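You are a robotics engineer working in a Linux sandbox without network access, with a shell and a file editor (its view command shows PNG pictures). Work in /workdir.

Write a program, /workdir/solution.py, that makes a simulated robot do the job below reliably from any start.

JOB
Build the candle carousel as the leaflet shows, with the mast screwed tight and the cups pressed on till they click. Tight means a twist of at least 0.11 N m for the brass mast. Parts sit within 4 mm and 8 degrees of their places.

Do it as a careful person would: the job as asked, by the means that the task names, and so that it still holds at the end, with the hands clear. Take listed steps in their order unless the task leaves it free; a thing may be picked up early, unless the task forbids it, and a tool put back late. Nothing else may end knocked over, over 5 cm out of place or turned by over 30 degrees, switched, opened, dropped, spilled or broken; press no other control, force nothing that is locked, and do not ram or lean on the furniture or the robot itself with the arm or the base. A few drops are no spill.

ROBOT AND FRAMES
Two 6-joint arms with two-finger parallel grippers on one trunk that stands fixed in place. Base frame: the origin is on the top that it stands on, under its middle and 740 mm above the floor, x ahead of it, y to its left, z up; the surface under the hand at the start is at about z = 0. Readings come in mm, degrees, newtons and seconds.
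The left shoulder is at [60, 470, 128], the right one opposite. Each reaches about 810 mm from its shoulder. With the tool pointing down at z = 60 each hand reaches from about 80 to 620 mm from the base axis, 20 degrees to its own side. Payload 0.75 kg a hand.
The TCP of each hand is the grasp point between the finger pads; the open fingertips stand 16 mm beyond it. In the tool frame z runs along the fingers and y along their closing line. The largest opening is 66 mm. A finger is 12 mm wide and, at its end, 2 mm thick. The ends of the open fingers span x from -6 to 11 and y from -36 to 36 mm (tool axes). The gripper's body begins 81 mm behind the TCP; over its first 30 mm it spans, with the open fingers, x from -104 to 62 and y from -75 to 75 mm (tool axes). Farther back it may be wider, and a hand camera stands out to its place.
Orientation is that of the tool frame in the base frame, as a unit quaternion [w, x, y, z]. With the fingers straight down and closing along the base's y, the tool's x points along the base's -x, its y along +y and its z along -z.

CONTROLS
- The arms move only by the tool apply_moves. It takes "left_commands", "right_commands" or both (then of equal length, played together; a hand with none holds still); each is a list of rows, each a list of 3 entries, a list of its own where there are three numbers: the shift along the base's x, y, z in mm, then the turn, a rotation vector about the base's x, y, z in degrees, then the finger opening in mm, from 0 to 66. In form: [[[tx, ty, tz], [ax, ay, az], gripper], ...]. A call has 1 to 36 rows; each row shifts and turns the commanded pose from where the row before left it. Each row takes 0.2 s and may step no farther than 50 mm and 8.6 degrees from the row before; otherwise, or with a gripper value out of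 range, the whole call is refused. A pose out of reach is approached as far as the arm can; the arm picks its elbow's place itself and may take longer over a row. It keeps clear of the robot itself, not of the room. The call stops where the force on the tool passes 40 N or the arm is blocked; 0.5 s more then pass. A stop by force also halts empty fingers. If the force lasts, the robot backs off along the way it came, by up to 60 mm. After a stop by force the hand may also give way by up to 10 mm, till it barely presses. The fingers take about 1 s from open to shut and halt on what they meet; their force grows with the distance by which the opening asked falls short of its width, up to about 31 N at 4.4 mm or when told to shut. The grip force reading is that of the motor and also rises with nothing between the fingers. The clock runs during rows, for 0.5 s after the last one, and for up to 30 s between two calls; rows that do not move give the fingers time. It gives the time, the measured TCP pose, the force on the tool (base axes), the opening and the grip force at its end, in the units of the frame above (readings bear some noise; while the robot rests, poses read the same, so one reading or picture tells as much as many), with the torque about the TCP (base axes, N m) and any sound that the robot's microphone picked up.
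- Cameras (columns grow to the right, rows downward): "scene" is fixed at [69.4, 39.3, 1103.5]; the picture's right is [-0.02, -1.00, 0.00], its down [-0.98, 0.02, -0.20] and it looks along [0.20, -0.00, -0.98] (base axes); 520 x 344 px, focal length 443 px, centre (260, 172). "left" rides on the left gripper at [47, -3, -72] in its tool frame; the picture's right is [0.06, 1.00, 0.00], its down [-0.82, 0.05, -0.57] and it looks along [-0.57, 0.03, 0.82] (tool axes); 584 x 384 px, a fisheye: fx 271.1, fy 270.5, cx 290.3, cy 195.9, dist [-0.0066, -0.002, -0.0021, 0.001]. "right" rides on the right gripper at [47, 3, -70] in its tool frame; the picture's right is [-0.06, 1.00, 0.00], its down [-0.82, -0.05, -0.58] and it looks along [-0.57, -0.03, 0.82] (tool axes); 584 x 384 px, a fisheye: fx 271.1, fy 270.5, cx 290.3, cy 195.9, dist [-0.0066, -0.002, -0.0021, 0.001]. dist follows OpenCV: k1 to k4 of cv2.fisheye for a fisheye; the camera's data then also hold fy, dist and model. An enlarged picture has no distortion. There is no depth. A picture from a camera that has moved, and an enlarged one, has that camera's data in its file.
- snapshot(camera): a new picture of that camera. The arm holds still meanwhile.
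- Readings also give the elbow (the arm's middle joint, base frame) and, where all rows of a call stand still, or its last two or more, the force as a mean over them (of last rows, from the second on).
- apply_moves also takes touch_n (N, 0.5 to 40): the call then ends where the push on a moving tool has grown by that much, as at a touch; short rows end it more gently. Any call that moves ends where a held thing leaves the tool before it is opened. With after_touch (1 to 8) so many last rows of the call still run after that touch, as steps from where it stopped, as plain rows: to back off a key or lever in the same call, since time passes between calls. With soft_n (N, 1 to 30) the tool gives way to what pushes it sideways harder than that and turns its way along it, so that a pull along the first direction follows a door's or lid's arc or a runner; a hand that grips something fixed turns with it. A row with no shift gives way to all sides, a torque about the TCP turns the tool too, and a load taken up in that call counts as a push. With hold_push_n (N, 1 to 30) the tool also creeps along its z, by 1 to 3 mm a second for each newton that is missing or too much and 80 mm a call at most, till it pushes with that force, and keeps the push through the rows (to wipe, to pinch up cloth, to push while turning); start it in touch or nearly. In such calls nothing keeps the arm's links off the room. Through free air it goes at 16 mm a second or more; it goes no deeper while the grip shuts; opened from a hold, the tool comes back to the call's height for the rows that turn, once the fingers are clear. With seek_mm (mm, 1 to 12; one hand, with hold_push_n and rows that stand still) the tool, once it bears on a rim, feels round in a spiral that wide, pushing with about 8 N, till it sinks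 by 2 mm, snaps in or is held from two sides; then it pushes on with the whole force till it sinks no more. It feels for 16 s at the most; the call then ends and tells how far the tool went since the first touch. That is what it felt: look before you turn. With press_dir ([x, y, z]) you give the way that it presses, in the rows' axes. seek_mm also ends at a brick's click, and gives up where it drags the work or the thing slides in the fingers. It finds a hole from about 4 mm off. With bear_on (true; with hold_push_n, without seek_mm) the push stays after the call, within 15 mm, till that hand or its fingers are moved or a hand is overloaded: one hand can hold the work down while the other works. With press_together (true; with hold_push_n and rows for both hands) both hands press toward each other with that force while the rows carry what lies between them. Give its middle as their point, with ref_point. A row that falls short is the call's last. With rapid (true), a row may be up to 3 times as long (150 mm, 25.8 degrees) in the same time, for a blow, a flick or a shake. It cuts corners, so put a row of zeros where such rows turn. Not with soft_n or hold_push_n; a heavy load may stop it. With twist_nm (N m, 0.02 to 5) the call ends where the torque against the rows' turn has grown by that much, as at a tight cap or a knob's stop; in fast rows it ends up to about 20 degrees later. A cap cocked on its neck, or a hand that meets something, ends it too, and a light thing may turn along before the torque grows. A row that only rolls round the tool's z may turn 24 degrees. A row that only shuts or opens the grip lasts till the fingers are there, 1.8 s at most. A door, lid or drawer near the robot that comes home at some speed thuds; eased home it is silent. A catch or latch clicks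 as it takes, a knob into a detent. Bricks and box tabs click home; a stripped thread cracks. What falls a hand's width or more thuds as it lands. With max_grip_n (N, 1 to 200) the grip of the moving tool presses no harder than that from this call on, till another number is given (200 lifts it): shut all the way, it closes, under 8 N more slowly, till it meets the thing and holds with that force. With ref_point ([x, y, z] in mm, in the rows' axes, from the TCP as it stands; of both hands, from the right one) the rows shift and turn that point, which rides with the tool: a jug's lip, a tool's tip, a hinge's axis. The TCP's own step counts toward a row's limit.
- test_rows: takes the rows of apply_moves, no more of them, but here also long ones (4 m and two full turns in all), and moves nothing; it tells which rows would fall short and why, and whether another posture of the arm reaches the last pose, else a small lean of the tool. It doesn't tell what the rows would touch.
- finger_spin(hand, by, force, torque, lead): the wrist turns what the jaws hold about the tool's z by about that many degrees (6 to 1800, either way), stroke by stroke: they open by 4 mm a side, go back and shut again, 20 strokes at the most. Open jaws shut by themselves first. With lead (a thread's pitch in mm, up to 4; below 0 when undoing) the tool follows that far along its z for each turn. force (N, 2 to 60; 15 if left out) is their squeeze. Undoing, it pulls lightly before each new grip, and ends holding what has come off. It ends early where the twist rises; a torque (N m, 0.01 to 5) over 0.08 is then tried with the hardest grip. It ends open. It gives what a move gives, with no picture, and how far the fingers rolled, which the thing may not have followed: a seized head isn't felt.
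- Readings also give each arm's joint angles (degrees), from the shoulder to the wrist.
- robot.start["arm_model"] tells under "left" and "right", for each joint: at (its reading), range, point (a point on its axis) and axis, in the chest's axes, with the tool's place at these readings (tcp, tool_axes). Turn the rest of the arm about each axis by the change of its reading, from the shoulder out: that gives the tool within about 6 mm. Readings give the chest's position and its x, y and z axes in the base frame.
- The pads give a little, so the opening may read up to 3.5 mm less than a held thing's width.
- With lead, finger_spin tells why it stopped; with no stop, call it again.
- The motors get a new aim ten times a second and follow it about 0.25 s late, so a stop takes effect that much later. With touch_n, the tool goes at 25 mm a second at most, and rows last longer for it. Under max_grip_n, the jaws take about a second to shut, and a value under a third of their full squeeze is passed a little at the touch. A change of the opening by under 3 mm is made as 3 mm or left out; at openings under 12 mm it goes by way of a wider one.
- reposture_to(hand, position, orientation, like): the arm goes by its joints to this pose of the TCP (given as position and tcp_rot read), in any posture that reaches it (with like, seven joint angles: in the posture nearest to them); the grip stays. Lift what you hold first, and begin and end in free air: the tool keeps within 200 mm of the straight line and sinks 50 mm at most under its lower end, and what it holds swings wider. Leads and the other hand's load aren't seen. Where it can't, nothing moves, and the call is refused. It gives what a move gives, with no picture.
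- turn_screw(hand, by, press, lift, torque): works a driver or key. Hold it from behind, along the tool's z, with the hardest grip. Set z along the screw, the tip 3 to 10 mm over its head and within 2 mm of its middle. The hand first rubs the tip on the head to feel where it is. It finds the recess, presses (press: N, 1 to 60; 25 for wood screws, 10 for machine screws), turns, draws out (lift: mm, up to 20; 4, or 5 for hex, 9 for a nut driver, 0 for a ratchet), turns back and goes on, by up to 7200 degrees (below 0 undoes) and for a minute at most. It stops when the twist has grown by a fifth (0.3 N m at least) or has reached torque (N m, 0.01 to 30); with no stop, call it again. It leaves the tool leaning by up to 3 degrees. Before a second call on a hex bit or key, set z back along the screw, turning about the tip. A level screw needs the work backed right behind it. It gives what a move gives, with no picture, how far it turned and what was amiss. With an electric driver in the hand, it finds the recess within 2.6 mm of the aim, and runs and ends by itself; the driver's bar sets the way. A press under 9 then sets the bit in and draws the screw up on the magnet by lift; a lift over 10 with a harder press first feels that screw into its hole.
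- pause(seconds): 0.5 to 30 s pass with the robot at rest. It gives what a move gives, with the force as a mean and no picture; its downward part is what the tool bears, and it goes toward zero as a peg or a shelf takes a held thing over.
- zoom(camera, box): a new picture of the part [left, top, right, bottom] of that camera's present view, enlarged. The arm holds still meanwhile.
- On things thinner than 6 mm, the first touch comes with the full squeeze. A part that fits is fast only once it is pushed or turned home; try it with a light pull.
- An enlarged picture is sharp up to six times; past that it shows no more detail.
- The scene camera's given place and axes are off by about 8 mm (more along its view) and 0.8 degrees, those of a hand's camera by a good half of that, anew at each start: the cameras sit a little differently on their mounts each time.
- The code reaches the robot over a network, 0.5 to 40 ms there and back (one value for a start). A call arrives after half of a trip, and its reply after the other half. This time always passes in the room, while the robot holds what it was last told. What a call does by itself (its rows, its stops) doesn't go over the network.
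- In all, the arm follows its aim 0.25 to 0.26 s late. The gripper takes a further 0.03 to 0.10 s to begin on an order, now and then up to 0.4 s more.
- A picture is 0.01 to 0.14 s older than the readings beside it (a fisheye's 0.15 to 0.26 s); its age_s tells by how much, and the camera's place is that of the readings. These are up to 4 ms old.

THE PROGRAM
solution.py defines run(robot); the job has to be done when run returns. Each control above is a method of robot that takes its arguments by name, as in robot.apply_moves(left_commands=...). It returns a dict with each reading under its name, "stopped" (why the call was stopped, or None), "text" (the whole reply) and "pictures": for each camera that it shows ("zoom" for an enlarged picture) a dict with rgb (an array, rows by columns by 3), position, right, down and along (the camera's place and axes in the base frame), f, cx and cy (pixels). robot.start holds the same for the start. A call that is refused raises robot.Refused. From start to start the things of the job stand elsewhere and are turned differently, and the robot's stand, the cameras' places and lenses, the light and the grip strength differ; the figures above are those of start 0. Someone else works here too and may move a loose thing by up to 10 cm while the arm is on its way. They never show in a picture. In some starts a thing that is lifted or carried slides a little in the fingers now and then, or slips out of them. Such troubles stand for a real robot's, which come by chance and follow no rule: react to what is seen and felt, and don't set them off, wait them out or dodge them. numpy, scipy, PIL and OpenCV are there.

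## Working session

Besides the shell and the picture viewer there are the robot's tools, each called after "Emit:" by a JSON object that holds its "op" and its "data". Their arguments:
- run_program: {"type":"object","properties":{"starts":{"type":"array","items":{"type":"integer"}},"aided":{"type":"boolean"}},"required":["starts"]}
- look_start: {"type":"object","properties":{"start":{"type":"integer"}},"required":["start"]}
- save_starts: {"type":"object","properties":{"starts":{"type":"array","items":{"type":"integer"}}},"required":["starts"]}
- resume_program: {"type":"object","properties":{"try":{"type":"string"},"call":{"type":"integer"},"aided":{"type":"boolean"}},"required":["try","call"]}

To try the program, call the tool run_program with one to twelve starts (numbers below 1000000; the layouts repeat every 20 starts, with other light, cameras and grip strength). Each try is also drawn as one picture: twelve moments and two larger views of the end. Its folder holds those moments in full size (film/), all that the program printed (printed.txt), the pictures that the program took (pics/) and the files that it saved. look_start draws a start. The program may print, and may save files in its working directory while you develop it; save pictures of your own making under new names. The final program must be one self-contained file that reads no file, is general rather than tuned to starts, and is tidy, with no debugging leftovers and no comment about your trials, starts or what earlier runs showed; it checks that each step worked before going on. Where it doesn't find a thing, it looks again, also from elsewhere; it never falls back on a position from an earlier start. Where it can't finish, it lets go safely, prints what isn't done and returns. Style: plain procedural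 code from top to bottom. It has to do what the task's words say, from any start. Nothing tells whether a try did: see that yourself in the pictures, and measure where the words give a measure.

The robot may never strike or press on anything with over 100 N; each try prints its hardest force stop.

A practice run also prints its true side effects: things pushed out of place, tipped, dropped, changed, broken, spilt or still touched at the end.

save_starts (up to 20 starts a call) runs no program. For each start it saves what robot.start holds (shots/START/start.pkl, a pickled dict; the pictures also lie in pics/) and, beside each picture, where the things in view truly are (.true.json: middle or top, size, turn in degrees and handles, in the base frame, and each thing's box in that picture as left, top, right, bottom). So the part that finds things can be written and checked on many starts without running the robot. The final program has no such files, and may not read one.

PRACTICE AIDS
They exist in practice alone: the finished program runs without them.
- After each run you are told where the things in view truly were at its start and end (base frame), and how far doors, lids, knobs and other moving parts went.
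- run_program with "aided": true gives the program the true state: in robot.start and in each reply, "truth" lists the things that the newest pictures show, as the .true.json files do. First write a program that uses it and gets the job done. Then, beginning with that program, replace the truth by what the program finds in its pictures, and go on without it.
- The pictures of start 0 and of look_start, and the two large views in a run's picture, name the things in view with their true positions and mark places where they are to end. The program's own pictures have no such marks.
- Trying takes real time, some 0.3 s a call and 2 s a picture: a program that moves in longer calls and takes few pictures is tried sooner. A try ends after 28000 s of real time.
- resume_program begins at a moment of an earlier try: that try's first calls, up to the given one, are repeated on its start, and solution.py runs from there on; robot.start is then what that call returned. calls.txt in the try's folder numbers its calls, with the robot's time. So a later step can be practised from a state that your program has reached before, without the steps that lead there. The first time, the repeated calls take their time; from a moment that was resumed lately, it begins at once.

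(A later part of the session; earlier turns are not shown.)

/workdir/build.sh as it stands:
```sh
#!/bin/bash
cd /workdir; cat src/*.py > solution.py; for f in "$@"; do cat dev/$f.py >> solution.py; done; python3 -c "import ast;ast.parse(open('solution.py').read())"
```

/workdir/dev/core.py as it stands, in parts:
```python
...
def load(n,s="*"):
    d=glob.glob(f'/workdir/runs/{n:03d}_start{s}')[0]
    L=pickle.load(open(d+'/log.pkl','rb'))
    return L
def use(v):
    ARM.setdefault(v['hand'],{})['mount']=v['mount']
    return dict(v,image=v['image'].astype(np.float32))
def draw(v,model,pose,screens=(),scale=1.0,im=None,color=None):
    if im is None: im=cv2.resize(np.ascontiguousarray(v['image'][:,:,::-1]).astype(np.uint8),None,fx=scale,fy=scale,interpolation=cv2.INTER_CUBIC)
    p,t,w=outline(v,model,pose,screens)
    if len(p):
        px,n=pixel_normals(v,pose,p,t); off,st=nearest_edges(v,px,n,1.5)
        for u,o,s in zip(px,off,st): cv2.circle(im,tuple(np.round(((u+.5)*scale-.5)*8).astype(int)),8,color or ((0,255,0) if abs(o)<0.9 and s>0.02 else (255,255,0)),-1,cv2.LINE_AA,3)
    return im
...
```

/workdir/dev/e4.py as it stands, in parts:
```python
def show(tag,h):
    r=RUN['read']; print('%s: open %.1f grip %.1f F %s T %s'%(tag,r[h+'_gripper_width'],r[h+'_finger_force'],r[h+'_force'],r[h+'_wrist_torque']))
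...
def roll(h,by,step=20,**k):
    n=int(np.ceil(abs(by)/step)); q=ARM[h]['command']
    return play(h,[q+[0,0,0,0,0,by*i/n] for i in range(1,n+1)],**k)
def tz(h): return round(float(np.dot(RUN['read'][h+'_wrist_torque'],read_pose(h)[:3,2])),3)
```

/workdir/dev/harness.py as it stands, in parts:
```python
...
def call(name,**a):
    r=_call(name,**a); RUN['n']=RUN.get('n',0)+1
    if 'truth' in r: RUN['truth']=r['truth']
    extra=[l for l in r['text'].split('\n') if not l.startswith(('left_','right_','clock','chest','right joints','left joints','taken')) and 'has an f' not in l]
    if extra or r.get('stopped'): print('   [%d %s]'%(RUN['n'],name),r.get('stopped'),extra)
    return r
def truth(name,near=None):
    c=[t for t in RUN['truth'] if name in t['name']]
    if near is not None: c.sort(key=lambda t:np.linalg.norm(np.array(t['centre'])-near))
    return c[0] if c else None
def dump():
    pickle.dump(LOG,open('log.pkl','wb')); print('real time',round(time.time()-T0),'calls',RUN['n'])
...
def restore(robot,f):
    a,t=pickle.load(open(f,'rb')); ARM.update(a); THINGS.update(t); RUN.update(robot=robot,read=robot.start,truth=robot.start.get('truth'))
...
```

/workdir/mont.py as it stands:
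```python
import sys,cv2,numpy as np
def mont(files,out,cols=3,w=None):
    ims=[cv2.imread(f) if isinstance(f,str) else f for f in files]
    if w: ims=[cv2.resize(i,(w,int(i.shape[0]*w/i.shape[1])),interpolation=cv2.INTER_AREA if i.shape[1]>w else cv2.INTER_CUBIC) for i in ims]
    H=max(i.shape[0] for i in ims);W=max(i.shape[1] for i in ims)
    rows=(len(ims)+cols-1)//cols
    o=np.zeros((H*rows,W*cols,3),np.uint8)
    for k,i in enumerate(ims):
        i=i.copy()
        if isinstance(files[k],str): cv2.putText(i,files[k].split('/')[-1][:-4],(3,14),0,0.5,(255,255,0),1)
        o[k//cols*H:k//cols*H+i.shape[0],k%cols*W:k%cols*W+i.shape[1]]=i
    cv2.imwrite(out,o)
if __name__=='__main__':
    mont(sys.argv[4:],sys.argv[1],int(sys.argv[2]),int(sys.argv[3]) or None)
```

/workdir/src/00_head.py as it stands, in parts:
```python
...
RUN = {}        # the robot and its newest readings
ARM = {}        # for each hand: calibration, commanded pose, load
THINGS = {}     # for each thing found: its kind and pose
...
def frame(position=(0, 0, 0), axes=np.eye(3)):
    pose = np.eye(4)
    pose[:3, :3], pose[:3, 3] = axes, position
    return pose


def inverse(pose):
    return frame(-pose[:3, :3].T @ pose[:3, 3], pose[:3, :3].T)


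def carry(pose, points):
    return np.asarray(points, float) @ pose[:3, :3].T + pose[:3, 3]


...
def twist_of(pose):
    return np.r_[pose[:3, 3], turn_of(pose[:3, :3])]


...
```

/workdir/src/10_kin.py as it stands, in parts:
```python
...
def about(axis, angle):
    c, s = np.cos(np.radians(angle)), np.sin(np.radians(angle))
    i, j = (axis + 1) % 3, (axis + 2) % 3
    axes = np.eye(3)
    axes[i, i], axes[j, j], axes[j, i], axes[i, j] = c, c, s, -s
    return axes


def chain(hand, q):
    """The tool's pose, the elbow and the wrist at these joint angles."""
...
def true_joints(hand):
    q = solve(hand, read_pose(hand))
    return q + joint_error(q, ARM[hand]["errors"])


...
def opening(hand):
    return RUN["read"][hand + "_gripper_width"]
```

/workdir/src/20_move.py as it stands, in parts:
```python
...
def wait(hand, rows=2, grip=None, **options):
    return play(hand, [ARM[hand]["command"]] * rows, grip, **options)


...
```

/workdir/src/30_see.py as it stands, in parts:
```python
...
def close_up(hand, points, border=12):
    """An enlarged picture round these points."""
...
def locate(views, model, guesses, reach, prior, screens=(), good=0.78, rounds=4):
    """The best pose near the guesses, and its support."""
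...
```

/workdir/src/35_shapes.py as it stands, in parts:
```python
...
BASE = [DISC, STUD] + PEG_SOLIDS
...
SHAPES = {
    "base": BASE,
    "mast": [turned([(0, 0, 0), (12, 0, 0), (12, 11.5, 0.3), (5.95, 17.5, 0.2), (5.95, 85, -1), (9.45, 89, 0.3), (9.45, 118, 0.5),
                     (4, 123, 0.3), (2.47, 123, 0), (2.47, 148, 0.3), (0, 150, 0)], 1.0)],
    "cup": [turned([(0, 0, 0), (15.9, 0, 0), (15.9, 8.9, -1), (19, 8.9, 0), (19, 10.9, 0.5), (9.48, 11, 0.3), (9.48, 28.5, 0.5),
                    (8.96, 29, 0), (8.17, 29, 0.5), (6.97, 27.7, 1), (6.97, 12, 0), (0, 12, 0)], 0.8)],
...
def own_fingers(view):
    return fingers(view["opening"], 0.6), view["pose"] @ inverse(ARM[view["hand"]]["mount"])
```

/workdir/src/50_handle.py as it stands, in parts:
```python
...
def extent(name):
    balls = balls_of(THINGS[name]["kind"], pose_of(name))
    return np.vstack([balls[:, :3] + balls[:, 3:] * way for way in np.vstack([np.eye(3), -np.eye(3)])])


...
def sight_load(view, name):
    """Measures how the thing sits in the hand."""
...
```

Emit:
{"op": "resume_program", "data": {"try": "runs/015_start12", "call": 82, "aided": true}}

```text
start 12: the program ran to its end; ended at 147 s after 49 calls; force stops 0; side effects: carousel mast is still touched; picture: runs/016_start12/film.png
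truly, at the start (base frame, mm): chime candle middle [375.0, -140.0, 53.0], turned -90.0 degrees; chime candle middle [375.0, -190.0, 53.0], turned -90.0 degrees; chime candle middle [375.0, -240.0, 53.0], turned -90.0 degrees; brass fan wheel middle [355.0, 245.0, 29.0], turned -90.0 degrees; red star middle [215.0, 250.0, 43.0], turned -90.0 degrees; brass mast middle [245.0, 145.0, 84.0], turned -90.0 degrees; brass candle cup middle [300.0, -194.0, 24.0], turned 49.0 degrees; brass candle cup middle [160.0, -222.0, 24.0], turned -33.0 degrees; brass candle cup middle [185.0, -45.0, 24.0], turned 60.0 degrees; red iron base middle [305.0, 10.0, 21.0], turned -90.0 degrees; green work board middle [395.0, 10.0, 18.0], turned -90.0 degrees; leaflet middle [549.0, 10.0, 142.0], turned -90.0 degrees
truly, at the end (base frame, mm): chime candle middle [375.0, -140.0, 53.0], turned -90.0 degrees; chime candle middle [375.0, -190.0, 53.0], turned -90.0 degrees; chime candle middle [375.0, -240.0, 53.0], turned -90.0 degrees; brass fan wheel middle [355.0, 245.0, 29.0], turned -90.0 degrees; red star middle [215.0, 250.0, 43.0], turned -90.0 degrees; brass mast middle [301.0, 9.0, 100.0], turned -118.0 degrees; brass candle cup middle [300.0, -194.0, 24.0], turned 49.0 degrees; brass candle cup middle [160.0, -222.0, 24.0], turned -33.0 degrees; brass candle cup middle [185.0, -45.0, 24.0], turned 59.0 degrees; red iron base middle [301.0, 9.0, 21.0], turned -93.0 degrees; green work board middle [395.0, 10.0, 18.0], turned -90.0 degrees; leaflet middle [549.0, 10.0, 142.0], turned -90.0 degrees
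] [62.0, 34.7, 0.0, 56.4, -0.6, 88.7, 6.1]
   41 tz -0.068 tcp [-3.69 -2.93 -0.07] [-0.18 -1.34] [4.4, -10.4, -0.2] [62.3, 34.7, 0.0, 56.5, -0.6, 88.6, -41.9]
   89 tz -0.031 tcp [-4.2  -2.54 -0.08] [-0.34 -1.13] [0.4, -4.2, 0.1] [62.3, 34.7, 0.0, 56.4, -0.5, 88.8, -90.0]
   138 tz -0.022 tcp [-3.81 -1.83 -0.  ] [-0.32 -0.84] [-4.4, 5.9, -3.2] [62.3, 34.7, 0.0, 56.4, -0.6, 89.0, -138.1]
   149 tz -0.011 tcp [-3.71 -1.73  0.  ] [-0.38 -0.86] [-2.5, 4.7, -0.9] [62.3, 34.8, 0.0, 56.4, -0.6, 89.0, -149.7]
in hand [ 0.59  0.06 13.2 ] [  0.78  -1.71 109.18] 0.87 [302.0, 9.0, 21.0] -93.0
free tz -0.018
free mast [-3.33 -1.15 17.24] [-0.14  0.1 ] 0.84
settle [-1.77 -0.27 -4.24] [-0.18 -1.28] [-0.84 -1.63  0.32  0.9   1.03  0.69]
settle [ 1.18 -0.97 -1.05] [-0.91 -1.03] [-0.88 -1.61 -0.03  1.13  1.01  0.59]
settle [ 0.84  0.1  -1.37] [-0.75 -1.36] [-0.89 -1.53 -0.05  1.57  0.66  0.6 ]
settle [-0.88  0.05 -1.14] [-0.18 -1.28] [-0.86 -1.52 -0.01  1.3   0.75  0.66]
shut: open 18.3 grip 15.7 F [3.6, -6.7, 1.5] T [0.11, 0.07, -0.03]
in hand [-0.66  0.1  13.28] [ -2.73  -0.64 109.25] 0.84
   -103 tz -0.021 tcp [-0.3   0.09  0.01] [-0.28 -1.3 ] [-1.4, 1.0, 0.2] [62.2, 34.6, 0.0, 56.7, -0.4, 88.6, 102.3]
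   -55 tz -0.011 tcp [-0.41  0.29 -0.1 ] [-0.17 -1.27] [-1.9, 1.7, -0.2] [62.2, 34.6, 0.0, 56.7, -0.5, 88.7, 54.1]
   -7 tz -0.04 tcp [-0.2   0.49 -0.2 ] [-0.29 -1.21] [1.1, -1.8, -0.1] [62.2, 34.6, 0.0, 56.7, -0.5, 88.7, 6.2]
   41 tz -0.05 tcp [-0.11  0.7  -0.31] [-0.16 -1.17] [-1.8, 3.8, 0.3] [62.2, 34.6, 0.0, 56.7, -0.6, 88.7, -41.7]
   89 tz -0.058 tcp [-0.    0.59 -0.3 ] [-0.31 -1.24] [0.7, -2.1, 0.0] [62.2, 34.6, 0.0, 56.7, -0.6, 88.6, -89.7]
   137 tz -0.028 tcp [-0.31  0.4  -0.31] [-0.25 -1.09] [-0.6, 1.6, -0.2] [62.2, 34.6, 0.0, 56.6, -0.6, 88.6, -137.5]
   149 tz -0.048 tcp [-0.31  0.4  -0.31] [-0.22 -1.14] [-2.2, 2.6, 0.6] [62.2, 34.6, 0.0, 56.6, -0.6, 88.6, -149.5]
in hand [-0.71  0.07 14.06] [ -0.79  -1.89 110.04] 0.87 [302.0, 9.0, 21.0] -93.0
free tz 0.013
free mast [-3.89 -1.44 16.13] [-0.09  0.1 ] 0.88
settle [-0.34 -0.13 -1.45] [-0.26 -1.2 ] [-0.8  -1.49 -0.    1.07  0.77  0.42]
settle [-0.34 -0.13 -1.45] [-0.26 -1.2 ] [-0.8  -1.49 -0.    1.07  0.77  0.42]
settle [-0.34 -0.13 -1.45] [-0.26 -1.2 ] [-0.8  -1.49 -0.    1.07  0.77  0.42]
settle [-0.34 -0.13 -1.45] [-0.26 -1.2 ] [-0.8  -1.49 -0.    1.07  0.77  0.42]
shut: open 18.6 grip 12.6 F [3.8, -7.5, 1.2] T [0.18, 0.04, -0.02]
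in hand [-0.32  0.1  12.55] [ -2.34  -0.99 108.52] 0.86
real time 121 calls 49
```

```bash
cd /workdir; head -32 runs/016_start12/printed.txt
```

```text
   -23 tz -0.03 tcp [-0.8   0.48 -1.8 ] [-0.24 -0.93] [-2.2, 4.7, -7.3] [61.9, 35.1, 0.0, 55.6, -0.6, 89.5, 22.9]
   25 tz -0.039 tcp [-1.    0.38 -1.89] [-0.36 -0.94] [2.0, -4.6, -4.0] [61.9, 35.1, 0.0, 55.6, -0.6, 89.4, -25.2]
   73 tz -0.07 tcp [-1.21  0.28 -1.91] [-0.2  -0.88] [1.7, -4.7, -3.6] [61.9, 35.0, 0.0, 55.8, -0.7, 89.3, -73.2]
   120 tz -0.024 tcp [-1.21  0.58 -2.  ] [-0.17 -0.91] [5.4, -9.9, 2.3] [61.9, 35.0, 0.0, 55.8, -0.7, 89.3, -121.0]
   149 tz -0.03 tcp [-1.21  0.67 -2.1 ] [-0.16 -0.92] [1.6, -3.2, -3.8] [61.9, 34.9, 0.0, 56.0, -0.8, 89.1, -149.5]
in hand [-0.14  0.06 13.02] [ -0.24  -1.68 109.01] 0.88 [305.0, 10.0, 21.0] -90.0
free tz 0.0
free mast [-0.23  0.21 18.31] [-0.17  0.06] 0.85
settle [-0.55  0.19 -1.96] [-0.09 -1.2 ] [-0.81 -1.77 -0.13  1.53  0.81  0.22]
settle [-0.66  0.2  -0.36] [-0.09 -1.2 ] [-0.85 -1.77 -0.3   1.51  1.11  0.52]
settle [-0.21 -0.86  0.56] [-0.25 -0.88] [-0.89 -1.82 -0.36  1.45  1.31  0.62]
settle [-0.21 -0.96  0.36] [-0.25 -0.88] [-0.93 -1.79 -0.4   1.24  0.82  0.4 ]
shut: open 18.3 grip 15.7 F [0.7, -0.3, 0.1] T [-0.08, 0.05, 0.01]
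in hand [ 0.84  0.08 12.24] [ -0.65  -0.64 108.23] 0.86
   -102 tz -0.057 tcp [ 0.51 -0.2   0.02] [-0.21 -1.16] [5.4, -8.8, -0.8] [61.8, 34.7, 0.0, 56.5, -0.6, 88.7, 102.0]
   -54 tz -0.007 tcp [ 0.21 -0.4   0.52] [-0.16 -1.16] [0.8, -2.0, -0.2] [61.8, 34.7, 0.0, 56.3, -0.6, 88.9, 53.7]
   -7 tz -0.057 tcp [-1.99 -1.91  0.21] [-0.13 -1.16] [2.6, -7.4, 0.3] [62.0, 34.7, 0.0, 56.4, -0.6, 88.7, 6.1]
   41 tz -0.068 tcp [-3.69 -2.93 -0.07] [-0.18 -1.34] [4.4, -10.4, -0.2] [62.3, 34.7, 0.0, 56.5, -0.6, 88.6, -41.9]
   89 tz -0.031 tcp [-4.2  -2.54 -0.08] [-0.34 -1.13] [0.4, -4.2, 0.1] [62.3, 34.7, 0.0, 56.4, -0.5, 88.8, -90.0]
   138 tz -0.022 tcp [-3.81 -1.83 -0.  ] [-0.32 -0.84] [-4.4, 5.9, -3.2] [62.3, 34.7, 0.0, 56.4, -0.6, 89.0, -138.1]
   149 tz -0.011 tcp [-3.71 -1.73  0.  ] [-0.38 -0.86] [-2.5, 4.7, -0.9] [62.3, 34.8, 0.0, 56.4, -0.6, 89.0, -149.7]
in hand [ 0.59  0.06 13.2 ] [  0.78  -1.71 109.18] 0.87 [302.0, 9.0, 21.0] -93.0
free tz -0.018
free mast [-3.33 -1.15 17.24] [-0.14  0.1 ] 0.84
settle [-1.77 -0.27 -4.24] [-0.18 -1.28] [-0.84 -1.63  0.32  0.9   1.03  0.69]
settle [ 1.18 -0.97 -1.05] [-0.91 -1.03] [-0.88 -1.61 -0.03  1.13  1.01  0.59]
settle [ 0.84  0.1  -1.37] [-0.75 -1.36] [-0.89 -1.53 -0.05  1.57  0.66  0.6 ]
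settle [-0.88  0.05 -1.14] [-0.18 -1.28] [-0.86 -1.52 -0.01  1.3   0.75  0.66]
shut: open 18.3 grip 15.7 F [3.6, -6.7, 1.5] T [0.11, 0.07, -0.03]
in hand [-0.66  0.1  13.28] [ -2.73  -0.64 109.25] 0.84
   -103 tz -0.021 tcp [-0.3   0.09  0.01] [-0.28 -1.3 ] [-1.4, 1.0, 0.2] [62.2, 34.6, 0.0, 56.7, -0.4, 88.6, 102.3]
   -55 tz -0.011 tcp [-0.41  0.29 -0.1 ] [-0.17 -1.27] [-1.9, 1.7, -0.2] [62.2, 34.6, 0.0, 56.7, -0.5, 88.7, 54.1]
```

```bash
cd /workdir; cat > dev/x.py <<'EOF'
def run(robot):
    restore(robot,'/workdir/runs/015_start12/state_79.pkl')
    h='left'; B=THINGS['base']['pose']
    a=true_joints(h)[5]
    for i in range(3): wait(h,2); print(tz(h),RUN['read'][h+'_force'])
    for i in range(10):
        roll(h,1.0,1); wait(h,2); close_up(h,extent('base')) if i%3==0 else 0
        print('%.1f'%(true_joints(h)[5]-a),tz(h),truth('base')['yaw'],truth('mast')['yaw'],RUN['read'][h+'_force'])
    wait(h,2,0,max_grip_n=200); show('hard',h)
    for i in range(8):
        roll(h,2.0,1,hold_push_n=12); wait(h,2); close_up(h,extent('base'))
        print('%.1f'%(true_joints(h)[5]-a),tz(h),truth('base')['yaw'],truth('mast')['yaw'],RUN['read'][h+'_force'])
    dump()
EOF
./build.sh harness e4 x
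```

```text
(no output)
```

Emit:
{"op": "resume_program", "data": {"try": "runs/015_start12", "call": 129, "aided": true}}

```text
start 12: the program ran to its end; ended at 217 s after 52 calls; force stops 0; side effects: carousel mast is still touched; picture: runs/017_start12/film.png
truly, at the start (base frame, mm): chime candle middle [375.0, -140.0, 53.0], turned -90.0 degrees; chime candle middle [375.0, -190.0, 53.0], turned -90.0 degrees; chime candle middle [375.0, -240.0, 53.0], turned -90.0 degrees; brass fan wheel middle [355.0, 245.0, 29.0], turned -90.0 degrees; red star middle [215.0, 250.0, 43.0], turned -90.0 degrees; brass mast middle [245.0, 145.0, 84.0], turned -90.0 degrees; brass candle cup middle [300.0, -194.0, 24.0], turned 49.0 degrees; brass candle cup middle [160.0, -222.0, 24.0], turned -33.0 degrees; brass candle cup middle [185.0, -45.0, 24.0], turned 60.0 degrees; red iron base middle [305.0, 10.0, 21.0], turned -90.0 degrees; green work board middle [395.0, 10.0, 18.0], turned -90.0 degrees; leaflet middle [549.0, 10.0, 142.0], turned -90.0 degrees
truly, at the end (base frame, mm): chime candle middle [375.0, -140.0, 53.0], turned -90.0 degrees; chime candle middle [375.0, -190.0, 53.0], turned -90.0 degrees; chime candle middle [375.0, -240.0, 53.0], turned -90.0 degrees; brass fan wheel middle [355.0, 245.0, 29.0], turned -90.0 degrees; red star middle [215.0, 250.0, 43.0], turned -90.0 degrees; brass mast middle [299.0, 8.0, 98.0], turned -20.0 degrees; brass candle cup middle [300.0, -194.0, 24.0], turned 49.0 degrees; brass candle cup middle [160.0, -222.0, 24.0], turned -33.0 degrees; brass candle cup middle [185.0, -45.0, 24.0], turned 59.0 degrees; red iron base middle [299.0, 8.0, 21.0], turned -95.0 degrees; green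 work board middle [395.0, 10.0, 18.0], turned -90.0 degrees; leaflet middle [549.0, 10.0, 142.0], turned -90.0 degrees
0.101 [1.4, -1.0, 0.8]
0.121 [1.0, -1.1, 1.0]
0.141 [1.6, -1.1, 1.2]
0.0 0.009 -95.0 -13.0 [0.1, -0.4, -0.4]
0.4 -0.081 -95.0 -13.0 [-0.4, -0.2, -0.4]
1.0 -0.152 -95.0 -13.0 [-0.6, 3.2, 0.8]
2.3 -0.141 -95.0 -13.0 [-1.1, 3.7, 1.1]
3.5 -0.131 -95.0 -13.0 [-2.0, 3.1, -0.4]
4.0 -0.089 -95.0 -13.0 [3.3, -8.7, 4.6]
5.1 -0.101 -95.0 -13.0 [-5.1, 7.9, -1.2]
6.1 -0.119 -95.0 -14.0 [0.5, -2.2, 1.5]
7.2 -0.143 -95.0 -14.0 [-6.3, 11.5, -0.2]
8.2 -0.159 -95.0 -15.0 [0.6, -1.9, 2.1]
hard: open 18.0 grip 31.9 F [0.8, -1.6, 2.2] T [0.19, 0.07, 0.1]
9.9 -0.148 -95.0 -17.0 [1.1, -3.3, 13.1]
12.0 -0.16 -95.0 -18.0 [0.6, -2.5, 14.9]
13.9 -0.189 -95.0 -20.0 [-0.1, 0.2, 13.9]
16.2 -0.088 -95.0 -20.0 [-0.3, -1.0, 16.6]
18.0 -0.14 -95.0 -20.0 [-3.1, 6.4, 9.2]
20.3 -0.079 -95.0 -20.0 [-1.5, 3.2, 15.8]
22.6 -0.02 -95.0 -20.0 [0.9, -1.8, 16.5]
24.4 -0.11 -95.0 -20.0 [0.6, -1.8, 14.9]
real time 233 calls 52
```

```bash
cd /workdir/dev; cat > t.py <<'EOF'
from core import *
L=load(17,12)
P=L[0]['things']['base']['pose']@frame([-6,-1,0],about(2,-5)); ims=[]
for e in L:
    v=use(e); M=chain('left',v['joints'])[0]
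    p,s=locate([v],BASE,[P],6,(P,P,[5,5,3,1,1,10]),[own_fingers(v)])
    m=p@frame([0,0,13.5]); m,s2=locate([v],SHAPES['mast'],[m],3,(m,m,[2,2,2,2,2,1]),[own_fingers(v)])
    print(v['joints'][5].round(1),twist_of(p),'%.2f'%s,'mast',twist_of(inverse(p)@m),'%.2f'%s2)
    ims.append(draw(v,BASE,p,[own_fingers(v)]))
mont([ims[i] for i in (0,3,7,11)],'../view/a.png',4,480)
EOF
python3 t.py
```

```text
-130.7 [305.82   9.61  10.12  -0.13  -0.32  -5.21] 0.78 mast [ 0.03 -0.04 14.59  0.06  0.13 -0.  ] 0.91
-128.4 [305.76   9.73  10.13  -0.09  -0.17  -5.26] 0.81 mast [-0.03 -0.07 14.58  0.06  0.05 -0.  ] 0.90
-125.6 [305.79   9.59  10.11  -0.12  -0.22  -5.22] 0.77 mast [-0.02 -0.07 14.5  -0.04  0.06 -0.  ] 0.90
-122.5 [305.73   9.84  10.07  -0.05  -0.22  -5.11] 0.78 mast [-0.02 -0.04 14.42  0.04  0.11 -0.  ] 0.86
-120.8 [305.9    9.57  10.12  -0.11  -0.24  -5.14] 0.78 mast [-0.03 -0.04 14.44  0.08  0.1  -0.  ] 0.88
-118.7 [305.86   9.59  10.12  -0.08  -0.17  -5.33] 0.78 mast [-0.05 -0.03 14.43  0.04  0.06 -0.  ] 0.88
-116.9 [305.88   9.54  10.1   -0.12  -0.18  -5.2 ] 0.81 mast [-0.04 -0.04 14.45  0.1   0.11 -0.  ] 0.87
-114.5 [306.05   9.66  10.14  -0.03  -0.2   -5.26] 0.78 mast [-0.03 -0.05 14.38  0.08  0.05 -0.  ] 0.90
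-112.7 [305.93   9.51  10.04  -0.14  -0.16  -5.24] 0.78 mast [-0.01 -0.04 14.4   0.08  0.06 -0.  ] 0.88
-110.4 [306.01   9.54  10.04  -0.1   -0.18  -5.18] 0.78 mast [ 0.   -0.03 14.38  0.08  0.08 -0.  ] 0.84
-108.1 [305.77   9.68   9.98  -0.14  -0.07  -5.22] 0.78 mast [-0.04 -0.01 14.31  0.1   0.07 -0.  ] 0.88
-106.3 [306.13   9.61  10.04  -0.15  -0.2   -5.28] 0.80 mast [-0.03  0.01 14.43  0.13 -0.    0.  ] 0.85
```

View /workdir/view/a.png

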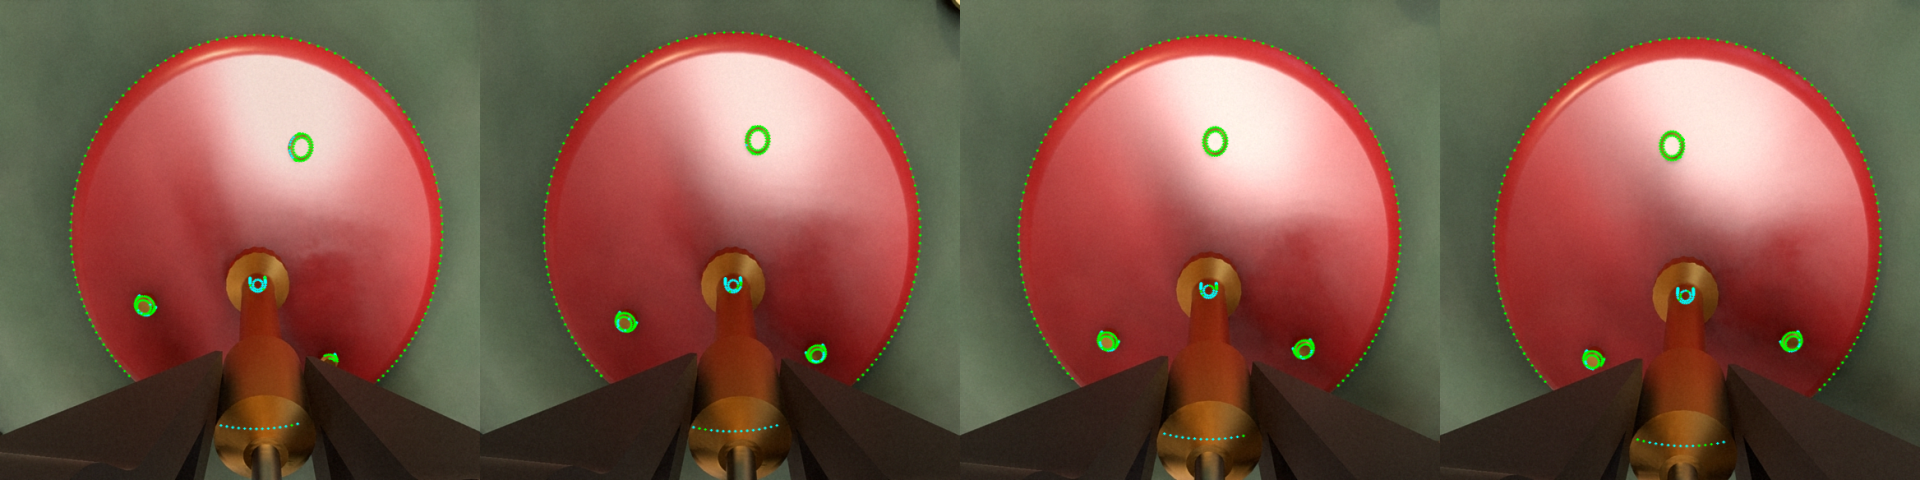

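```bash
cd /workdir; cat > dev/x.py <<'EOF'
def run(robot):
    restore(robot,'/workdir/runs/015_start12/state_79.pkl')
    h='left'; B=THINGS['base']['pose']
    a=true_joints(h)[5]
    wait(h,2,0,max_grip_n=200); show('hard',h)
    for i,d in enumerate([2]*8+[10]*4):
        roll(h,d,2); t=[tz(h)]
        for k in range(2): call('pause',seconds=0.5); t.append(tz(h))
        s=sight_load(close_up(h,extent('mast')),'mast')
        print('%.1f'%(true_joints(h)[5]-a),t,'lag %.2f'%(ARM[h]['command']-true_joints(h))[5],truth('base')['yaw'],truth('mast')['yaw'],RUN['read'][h+'_force'],carry(THINGS['mast']['in hand'],[0,0,96]),opening(h))
    wait(h,2,40)
    for d in (10,10,-10,-10):
        roll(h,d,2); t=[tz(h)]
        for k in range(2): call('pause',seconds=0.5); t.append(tz(h))
        print('free',t,'lag %.2f'%(ARM[h]['command']-true_joints(h))[5])
    dump()
EOF
./build.sh harness e4 x
```

```text
(no output)
```

Emit:
{"op": "resume_program", "data": {"try": "runs/015_start12", "call": 129, "aided": true}}

```text
start 12: the program ran to its end; ended at 237 s after 62 calls; force stops 0; side effects: none; picture: runs/018_start12/film.png
truly, at the start (base frame, mm): chime candle middle [375.0, -140.0, 53.0], turned -90.0 degrees; chime candle middle [375.0, -190.0, 53.0], turned -90.0 degrees; chime candle middle [375.0, -240.0, 53.0], turned -90.0 degrees; brass fan wheel middle [355.0, 245.0, 29.0], turned -90.0 degrees; red star middle [215.0, 250.0, 43.0], turned -90.0 degrees; brass mast middle [245.0, 145.0, 84.0], turned -90.0 degrees; brass candle cup middle [300.0, -194.0, 24.0], turned 49.0 degrees; brass candle cup middle [160.0, -222.0, 24.0], turned -33.0 degrees; brass candle cup middle [185.0, -45.0, 24.0], turned 60.0 degrees;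 red iron base middle [305.0, 10.0, 21.0], turned -90.0 degrees; green work board middle [395.0, 10.0, 18.0], turned -90.0 degrees; leaflet middle [549.0, 10.0, 142.0], turned -90.0 degrees
truly, at the end (base frame, mm): chime candle middle [375.0, -140.0, 53.0], turned -90.0 degrees; chime candle middle [375.0, -190.0, 53.0], turned -90.0 degrees; chime candle middle [375.0, -240.0, 53.0], turned -90.0 degrees; brass fan wheel middle [355.0, 245.0, 29.0], turned -90.0 degrees; red star middle [215.0, 250.0, 43.0], turned -90.0 degrees; brass mast middle [297.0, 8.0, 98.0], turned -32.0 degrees; brass candle cup middle [300.0, -194.0, 24.0], turned 49.0 degrees; brass candle cup middle [160.0, -222.0, 24.0], turned -33.0 degrees; brass candle cup middle [185.0, -45.0, 24.0], turned 59.0 degrees; red iron base middle [297.0, 8.0, 21.0], turned -97.0 degrees; green work board middle [395.0, 10.0, 18.0], turned -90.0 degrees; leaflet middle [549.0, 10.0, 142.0], turned -90.0 degrees
hard: open 18.3 grip 32.0 F [-1.6, 3.2, -0.4] T [-0.24, -0.23, -0.12]
0.2 [-0.102, -0.112, -0.122] lag 1.34 -95.0 -13.0 [-0.6, 2.2, -0.6] [ 0.38  0.08 14.78] 18.3
2.2 [-0.152, -0.172, -0.152] lag 1.32 -95.0 -15.0 [-1.4, 1.9, 0.5] [ 0.36  0.08 14.81] 18.3
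3.9 [-0.119, -0.179, -0.159] lag 1.63 -95.0 -16.0 [4.7, -9.5, 5.9] [ 0.35  0.11 14.81] 18.3
5.7 [-0.161, -0.151, -0.181] lag 1.83 -95.0 -17.0 [-2.2, 3.7, 0.1] [ 0.39  0.09 14.85] 18.3
7.8 [-0.161, -0.21, -0.201] lag 1.76 -95.0 -19.0 [-0.2, -1.3, 0.7] [ 0.45  0.1  14.8 ] 18.3
9.5 [-0.201, -0.191, -0.172] lag 2.10 -95.0 -20.0 [-3.3, 6.1, 0.1] [ 0.59  0.09 14.83] 18.3
11.8 [-0.211, -0.211, -0.221] lag 1.74 -95.0 -21.0 [-0.8, 1.5, 0.1] [ 0.64  0.1  14.83] 18.3
13.7 [-0.211, -0.191, -0.211] lag 1.83 -95.0 -22.0 [1.0, -2.8, 0.2] [ 0.74  0.09 14.86] 18.3
23.7 [-0.231, -0.182, -0.192] lag 1.82 -96.0 -30.0 [-4.7, 7.2, 0.1] [ 1.11  0.11 14.85] 18.0
34.1 [-0.152, -0.172, -0.163] lag 1.48 -96.0 -30.0 [-2.6, 3.8, 1.2] [ 1.16  0.15 14.85] 18.3
43.5 [-0.219, -0.261, -0.211] lag 2.07 -96.0 -30.0 [-1.2, 4.1, 0.1] [ 1.72  0.16 14.78] 18.0
53.8 [-0.169, -0.149, -0.109] lag 1.74 -97.0 -32.0 [2.4, -4.3, 1.5] [ 2.38  0.16 14.81] 18.3
free [-0.039, -0.018, -0.059] lag 0.70
free [-0.028, -0.06, -0.02] lag 0.61
free [-0.0, 0.04, 0.05] lag 0.13
free [0.028, 0.028, 0.028] lag 0.37
real time 114 calls 62
```

```bash
cd /workdir; ls; ls src dev runs; wc -l src/* dev/*.py; cat build.sh
```

```text
build.sh
dev
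mont.py
pics
runs
shots
solution.py
src
start0
view
dev:
armcal.py
basefits.pkl
cal_base.py
cal_base2.py
core.py
dims.py
e1.py
e2.py
e3.py
e4.py
fing.py
fing2.py
harness.py
j1.py
kin0.py
ld.py
lib0.py
s1.py
s2.py
t.py
v.py
vis0.py
x.py

runs:
002_start0
003_start5
004_start5
005_start0
006_start8
007_start12
007_start17
008_start12
009_start12
010_start12
011_start12
012_start12
013_start12
014_start12
015_start12
016_start12
017_start12
018_start12

src:
00_head.py
10_kin.py
20_move.py
30_see.py
35_shapes.py
38_plan.py
40_calib.py
50_handle.py
   82 src/00_head.py
   64 src/10_kin.py
  113 src/20_move.py
  257 src/30_see.py
   56 src/35_shapes.py
  129 src/38_plan.py
   61 src/40_calib.py
   60 src/50_handle.py
   47 dev/armcal.py
   19 dev/cal_base.py
   18 dev/cal_base2.py
   49 dev/core.py
   60 dev/dims.py
   13 dev/e1.py
   26 dev/e2.py
   25 dev/e3.py
   30 dev/e4.py
   22 dev/fing.py
   27 dev/fing2.py
   72 dev/harness.py
    8 dev/j1.py
   15 dev/kin0.py
    9 dev/ld.py
   43 dev/lib0.py
   18 dev/s1.py
   48 dev/s2.py
   10 dev/t.py
   13 dev/v.py
   73 dev/vis0.py
   16 dev/x.py
 1483 total
#!/bin/bash
cd /workdir; cat src/*.py > solution.py; for f in "$@"; do cat dev/$f.py >> solution.py; done; python3 -c "import ast;ast.parse(open('solution.py').read())"
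```

```bash
cd /workdir; cat src/00_head.py src/10_kin.py src/20_move.py
```

```text
"""Builds the candle carousel: mast, three cups, three candles, fan wheel, star.

Lengths are in mm, angles in degrees, poses are 4 x 4 matrices in the base frame.
"""
import itertools

import cv2
import numpy as np
from scipy.ndimage import gaussian_filter1d, maximum_filter1d
from scipy.optimize import least_squares
from scipy.spatial.transform import Rotation

HANDS = ("left", "right")
UP = np.array([0.0, 0.0, 1.0])
RUN = {}        # the robot and its newest readings
ARM = {}        # for each hand: calibration, commanded pose, load
THINGS = {}     # for each thing found: its kind and pose


# ---------------------------------------------------------------- geometry

def unit(v):
    v = np.asarray(v, float)
    return v / (np.linalg.norm(v, axis=-1, keepdims=True) + 1e-12)


def turn(vector):
    return Rotation.from_rotvec(np.radians(vector)).as_matrix()


def turn_of(matrix):
    return np.degrees(Rotation.from_matrix(matrix).as_rotvec())


def frame(position=(0, 0, 0), axes=np.eye(3)):
    pose = np.eye(4)
    pose[:3, :3], pose[:3, 3] = axes, position
    return pose


def inverse(pose):
    return frame(-pose[:3, :3].T @ pose[:3, 3], pose[:3, :3].T)


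def carry(pose, points):
    return np.asarray(points, float) @ pose[:3, :3].T + pose[:3, 3]


def moved(pose, shift):
    return frame(pose[:3, 3] + shift, pose[:3, :3])


def twist(six):
    return frame(six[:3], turn(six[3:]))


def twist_of(pose):
    return np.r_[pose[:3, 3], turn_of(pose[:3, :3])]


def heading(azimuth):
    return np.array([np.cos(np.radians(azimuth)), np.sin(np.radians(azimuth)), 0.0])


def azimuth_of(vector):
    return np.degrees(np.arctan2(vector[1], vector[0]))


def angle_between(a, b):
    return np.degrees(np.arccos(np.clip(unit(a) @ unit(b), -1, 1)))


def swing(a, b):
    """The shortest turn that takes direction a to direction b."""
    return turn(unit(np.cross(a, b)) * angle_between(a, b))


def tool_axes(azimuth, lean):
    """Fingers down, then leant so that they point toward the azimuth; the camera trails."""
    return turn([0, 0, azimuth]) @ turn([0, -lean, 0]) @ np.diag([-1.0, 1.0, -1.0])


# ---------------------------------------------------------------- the arms' kinematics

SHOULDER = {"left": np.array([60.0, 470.0, 128.0]), "right": np.array([60.0, -470.0, 128.0])}
UPPER_ARM, FOREARM, WRIST_TO_TCP = np.array([60.0, 0.0, 300.0]), 300.0, 200.0
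FLANGE = np.array([[0.0, 0.0, 1.0], [0.0, 1.0, 0.0], [-1.0, 0.0, 0.0]])
JOINT_LOW = np.array([-165, -60, 14, -160, 14, -168])
JOINT_HIGH = np.array([165, 65, 160, 160, 119, 168])


def about(axis, angle):
    c, s = np.cos(np.radians(angle)), np.sin(np.radians(angle))
    i, j = (axis + 1) % 3, (axis + 2) % 3
    axes = np.eye(3)
    axes[i, i], axes[j, j], axes[j, i], axes[i, j] = c, c, s, -s
    return axes


def chain(hand, q):
    """The tool's pose, the elbow and the wrist at these joint angles."""
    axes = about(2, q[0]) @ about(1, q[1])
    elbow = SHOULDER[hand] + axes @ UPPER_ARM
    axes = axes @ about(1, q[2] - 90)
    wrist = elbow + FOREARM * axes[:, 0]
    axes = axes @ about(0, q[3]) @ about(1, q[4]) @ about(0, q[5])
    return frame(wrist + WRIST_TO_TCP * axes[:, 0], axes @ FLANGE), elbow, wrist


def solve(hand, pose):
    """Joint angles, elbow up, for a tool pose; the arm is stretched where the pose is too far."""
    w = pose[:3, 3] - WRIST_TO_TCP * pose[:3, 2] - SHOULDER[hand]
    out, far, upper = np.hypot(w[0], w[1]), np.linalg.norm(w), np.linalg.norm(UPPER_ARM)
    rise = np.arctan2(w[2], out) + np.arccos(np.clip((upper**2 + far**2 - FOREARM**2) / (2 * upper * far), -1, 1))
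    pitch = -np.degrees(np.arctan2(w[2] - upper * np.sin(rise), out - upper * np.cos(rise)))
    shoulder = np.degrees(np.arctan2(UPPER_ARM[2], UPPER_ARM[0]) - rise)
    m = (about(2, azimuth_of(w)) @ about(1, pitch)).T @ pose[:3, :3] @ FLANGE.T
    wrist = np.degrees([np.arctan2(m[1, 0], -m[2, 0]), np.arccos(np.clip(m[0, 0], -1, 1)), np.arctan2(m[0, 1], m[0, 2])])
    return np.r_[azimuth_of(w), shoulder, pitch - shoulder + 90, wrist]


def joint_error(q, errors):
    """True minus read joint angles: an offset for each joint, and sag by its lever."""
    fore = np.cos(np.radians(q[1] + q[2] - 90))
    upper = np.sin(np.radians(q[1] + 11))
    return errors[:6] + np.array([0, errors[6] * (upper + fore), errors[7] * fore, 0, 0, 0])


def read_pose(hand):
    w, x, y, z = RUN["read"][hand + "_tcp_rot"]
    return frame(RUN["read"][hand + "_position"], Rotation.from_quat([x, y, z, w]).as_matrix())


def true_joints(hand):
    q = solve(hand, read_pose(hand))
    return q + joint_error(q, ARM[hand]["errors"])


def tool_pose(hand):
    return chain(hand, true_joints(hand))[0]


def opening(hand):
    return RUN["read"][hand + "_gripper_width"]


# ---------------------------------------------------------------- moving

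JOINT_STEP = np.array([7.0, 6.0, 7.0, 12.0, 10.0, 14.0])
DEAD_BAND = np.array([0.11, 0.7, 0.17, 0.1, 0.17, 0.1])     # half the play that friction gives each joint
NIMBLE = np.array([0.1, 0.05, 0.15, 0.6, 0.6, 0.6])         # how readily each joint is used for small corrections


def call(name, **arguments):
    reply = getattr(RUN["robot"], name)(**arguments)
    if "clock" in reply:
        RUN["read"] = reply
    return reply


def anchor(hand):
    """Tells the arm its whole pose anew, in free air, since rows only ever add to the last command."""
    arm = ARM[hand]
    pose = chain(hand, arm["command"])[0]
    x, y, z, w = Rotation.from_matrix(pose[:3, :3]).as_quat()
    call("reposture_to", hand=hand, position=pose[:3, 3].tolist(), orientation=[w, x, y, z], like=RUN["read"][hand + "_joint angles"])
    arm["anchored"] = True


def play(hand, joints, grip=None, **options):
    """Commands these joint angles, a row each. Returns the last reply."""
    arm = ARM[hand]
    if grip is not None:
        arm["grip"] = float(grip)
    for first in range(0, len(joints), 36):
        way, was = np.array([arm["command"], *joints[first:first + 36]]), read_pose(hand)
        poses = [chain(hand, q)[0] for q in way]
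        rows = [[(b[:3, 3] - a[:3, 3]).round(3).tolist(), turn_of(b[:3, :3] @ a[:3, :3].T).round(3).tolist(), arm["grip"]]
                for a, b in zip(poses, poses[1:])]
        reply = call("apply_moves", **{hand + "_commands": rows}, **options)
        for step in np.diff(way, axis=0):
            arm["slack"] = np.clip(arm["slack"] + step, -DEAD_BAND, DEAD_BAND)
        arm["command"] = way[-1]
        if reply["stopped"]:
            along = np.linspace(way[:-1], way[1:], 20).reshape(-1, 6)
            reached = way[0] + solve(hand, read_pose(hand)) - solve(hand, was)
            arm["command"] = along[np.linalg.norm(along - reached, axis=1).argmin()]
        if reply["stopped"] or "hold_push_n" in options:
            pose = chain(hand, arm["command"])[0]
            crept = read_pose(hand)[:3, 3] - was[:3, 3] - (pose[:3, 3] - poses[0][:3, 3])
            arm.update(command=solve(hand, moved(pose, crept)), anchored=False)
        if reply["stopped"]:
            break
    return reply


def paced(hand, start, goals, speed=1.0):
    """Rows from the start through the goals, small enough for the arm."""
    rows = []
    for goal in goals:
        count = max(1, int(np.ceil(np.max(np.abs(goal - start) / JOINT_STEP) / speed)))
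        while True:
            steps = np.linspace(start, goal, count + 1)
            poses = [chain(hand, q)[0] for q in steps]
            sizes = [twist_of(inverse(a) @ b) for a, b in zip(poses, poses[1:])]
            if max(max(np.linalg.norm(s[:3]) / 40, np.linalg.norm(s[3:]) / 8) for s in sizes) <= speed:
                break
            count += 1 + count // 6
        rows += list(steps[1:])
        start = goal
    return rows


def follow(hand, path, speed=1.0, **options):
    """Goes through a path of true joint angles, leading each joint by its dead band."""
    arm = ARM[hand]
    before = true_joints(hand)
    bias = arm["command"] - before - arm["slack"]
    goals, lead = [], arm["slack"]
    for q in path:
        lead = np.where(np.abs(q - before) > 0.03 + 0.2 * DEAD_BAND, np.sign(q - before) * DEAD_BAND, lead)
        goals.append(q + bias + lead)
        before = q
    return play(hand, paced(hand, arm["command"], goals, speed), **options)


def line(hand, start, goal, step=12.0):
    """Joint angles along the straight way between two tool poses."""
    change = turn_of(goal[:3, :3] @ start[:3, :3].T)
    shift = goal[:3, 3] - start[:3, 3]
    count = max(1, int(np.ceil(max(np.linalg.norm(shift) / step, np.linalg.norm(change) / 5))))
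    return [solve(hand, frame(start[:3, 3] + shift * s, turn(change * s) @ start[:3, :3]))
            for s in np.arange(1, count + 1) / count]


def slide(hand, goal, step=12.0, **options):
    return follow(hand, line(hand, tool_pose(hand), goal, step), **options)


def wait(hand, rows=2, grip=None, **options):
    return play(hand, [ARM[hand]["command"]] * rows, grip, **options)


def settle(hand, goal, point=(0, 0, 0), within=0.5, height=1.5, tries=6):
    """Nudges the joints till a point of the tool frame is at its goal. Returns what is left."""
    def error(q):
        pose = chain(hand, q)[0]
        return np.r_[carry(goal, point) - carry(pose, point), turn_of(goal[:3, :3] @ pose[:3, :3].T)]

    scale = np.array([0.15, 0.15, 0.4 * height, 0.8, 0.8, 0.8])
    for attempt in range(tries + 1):
        q = true_joints(hand)
        miss = error(q)
        if attempt == tries or (np.hypot(*miss[:2]) < within and abs(miss[2]) < height and np.linalg.norm(miss[3:]) < 1.5):
            return miss[:3]
        slopes = np.stack([miss - error(q + 0.01 * one) for one in np.eye(6)], 1) / 0.01 / scale[:, None]
        change = np.linalg.solve(slopes.T @ slopes + np.diag(NIMBLE**-2), slopes.T @ (miss / scale))
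        follow(hand, [q + change])
```

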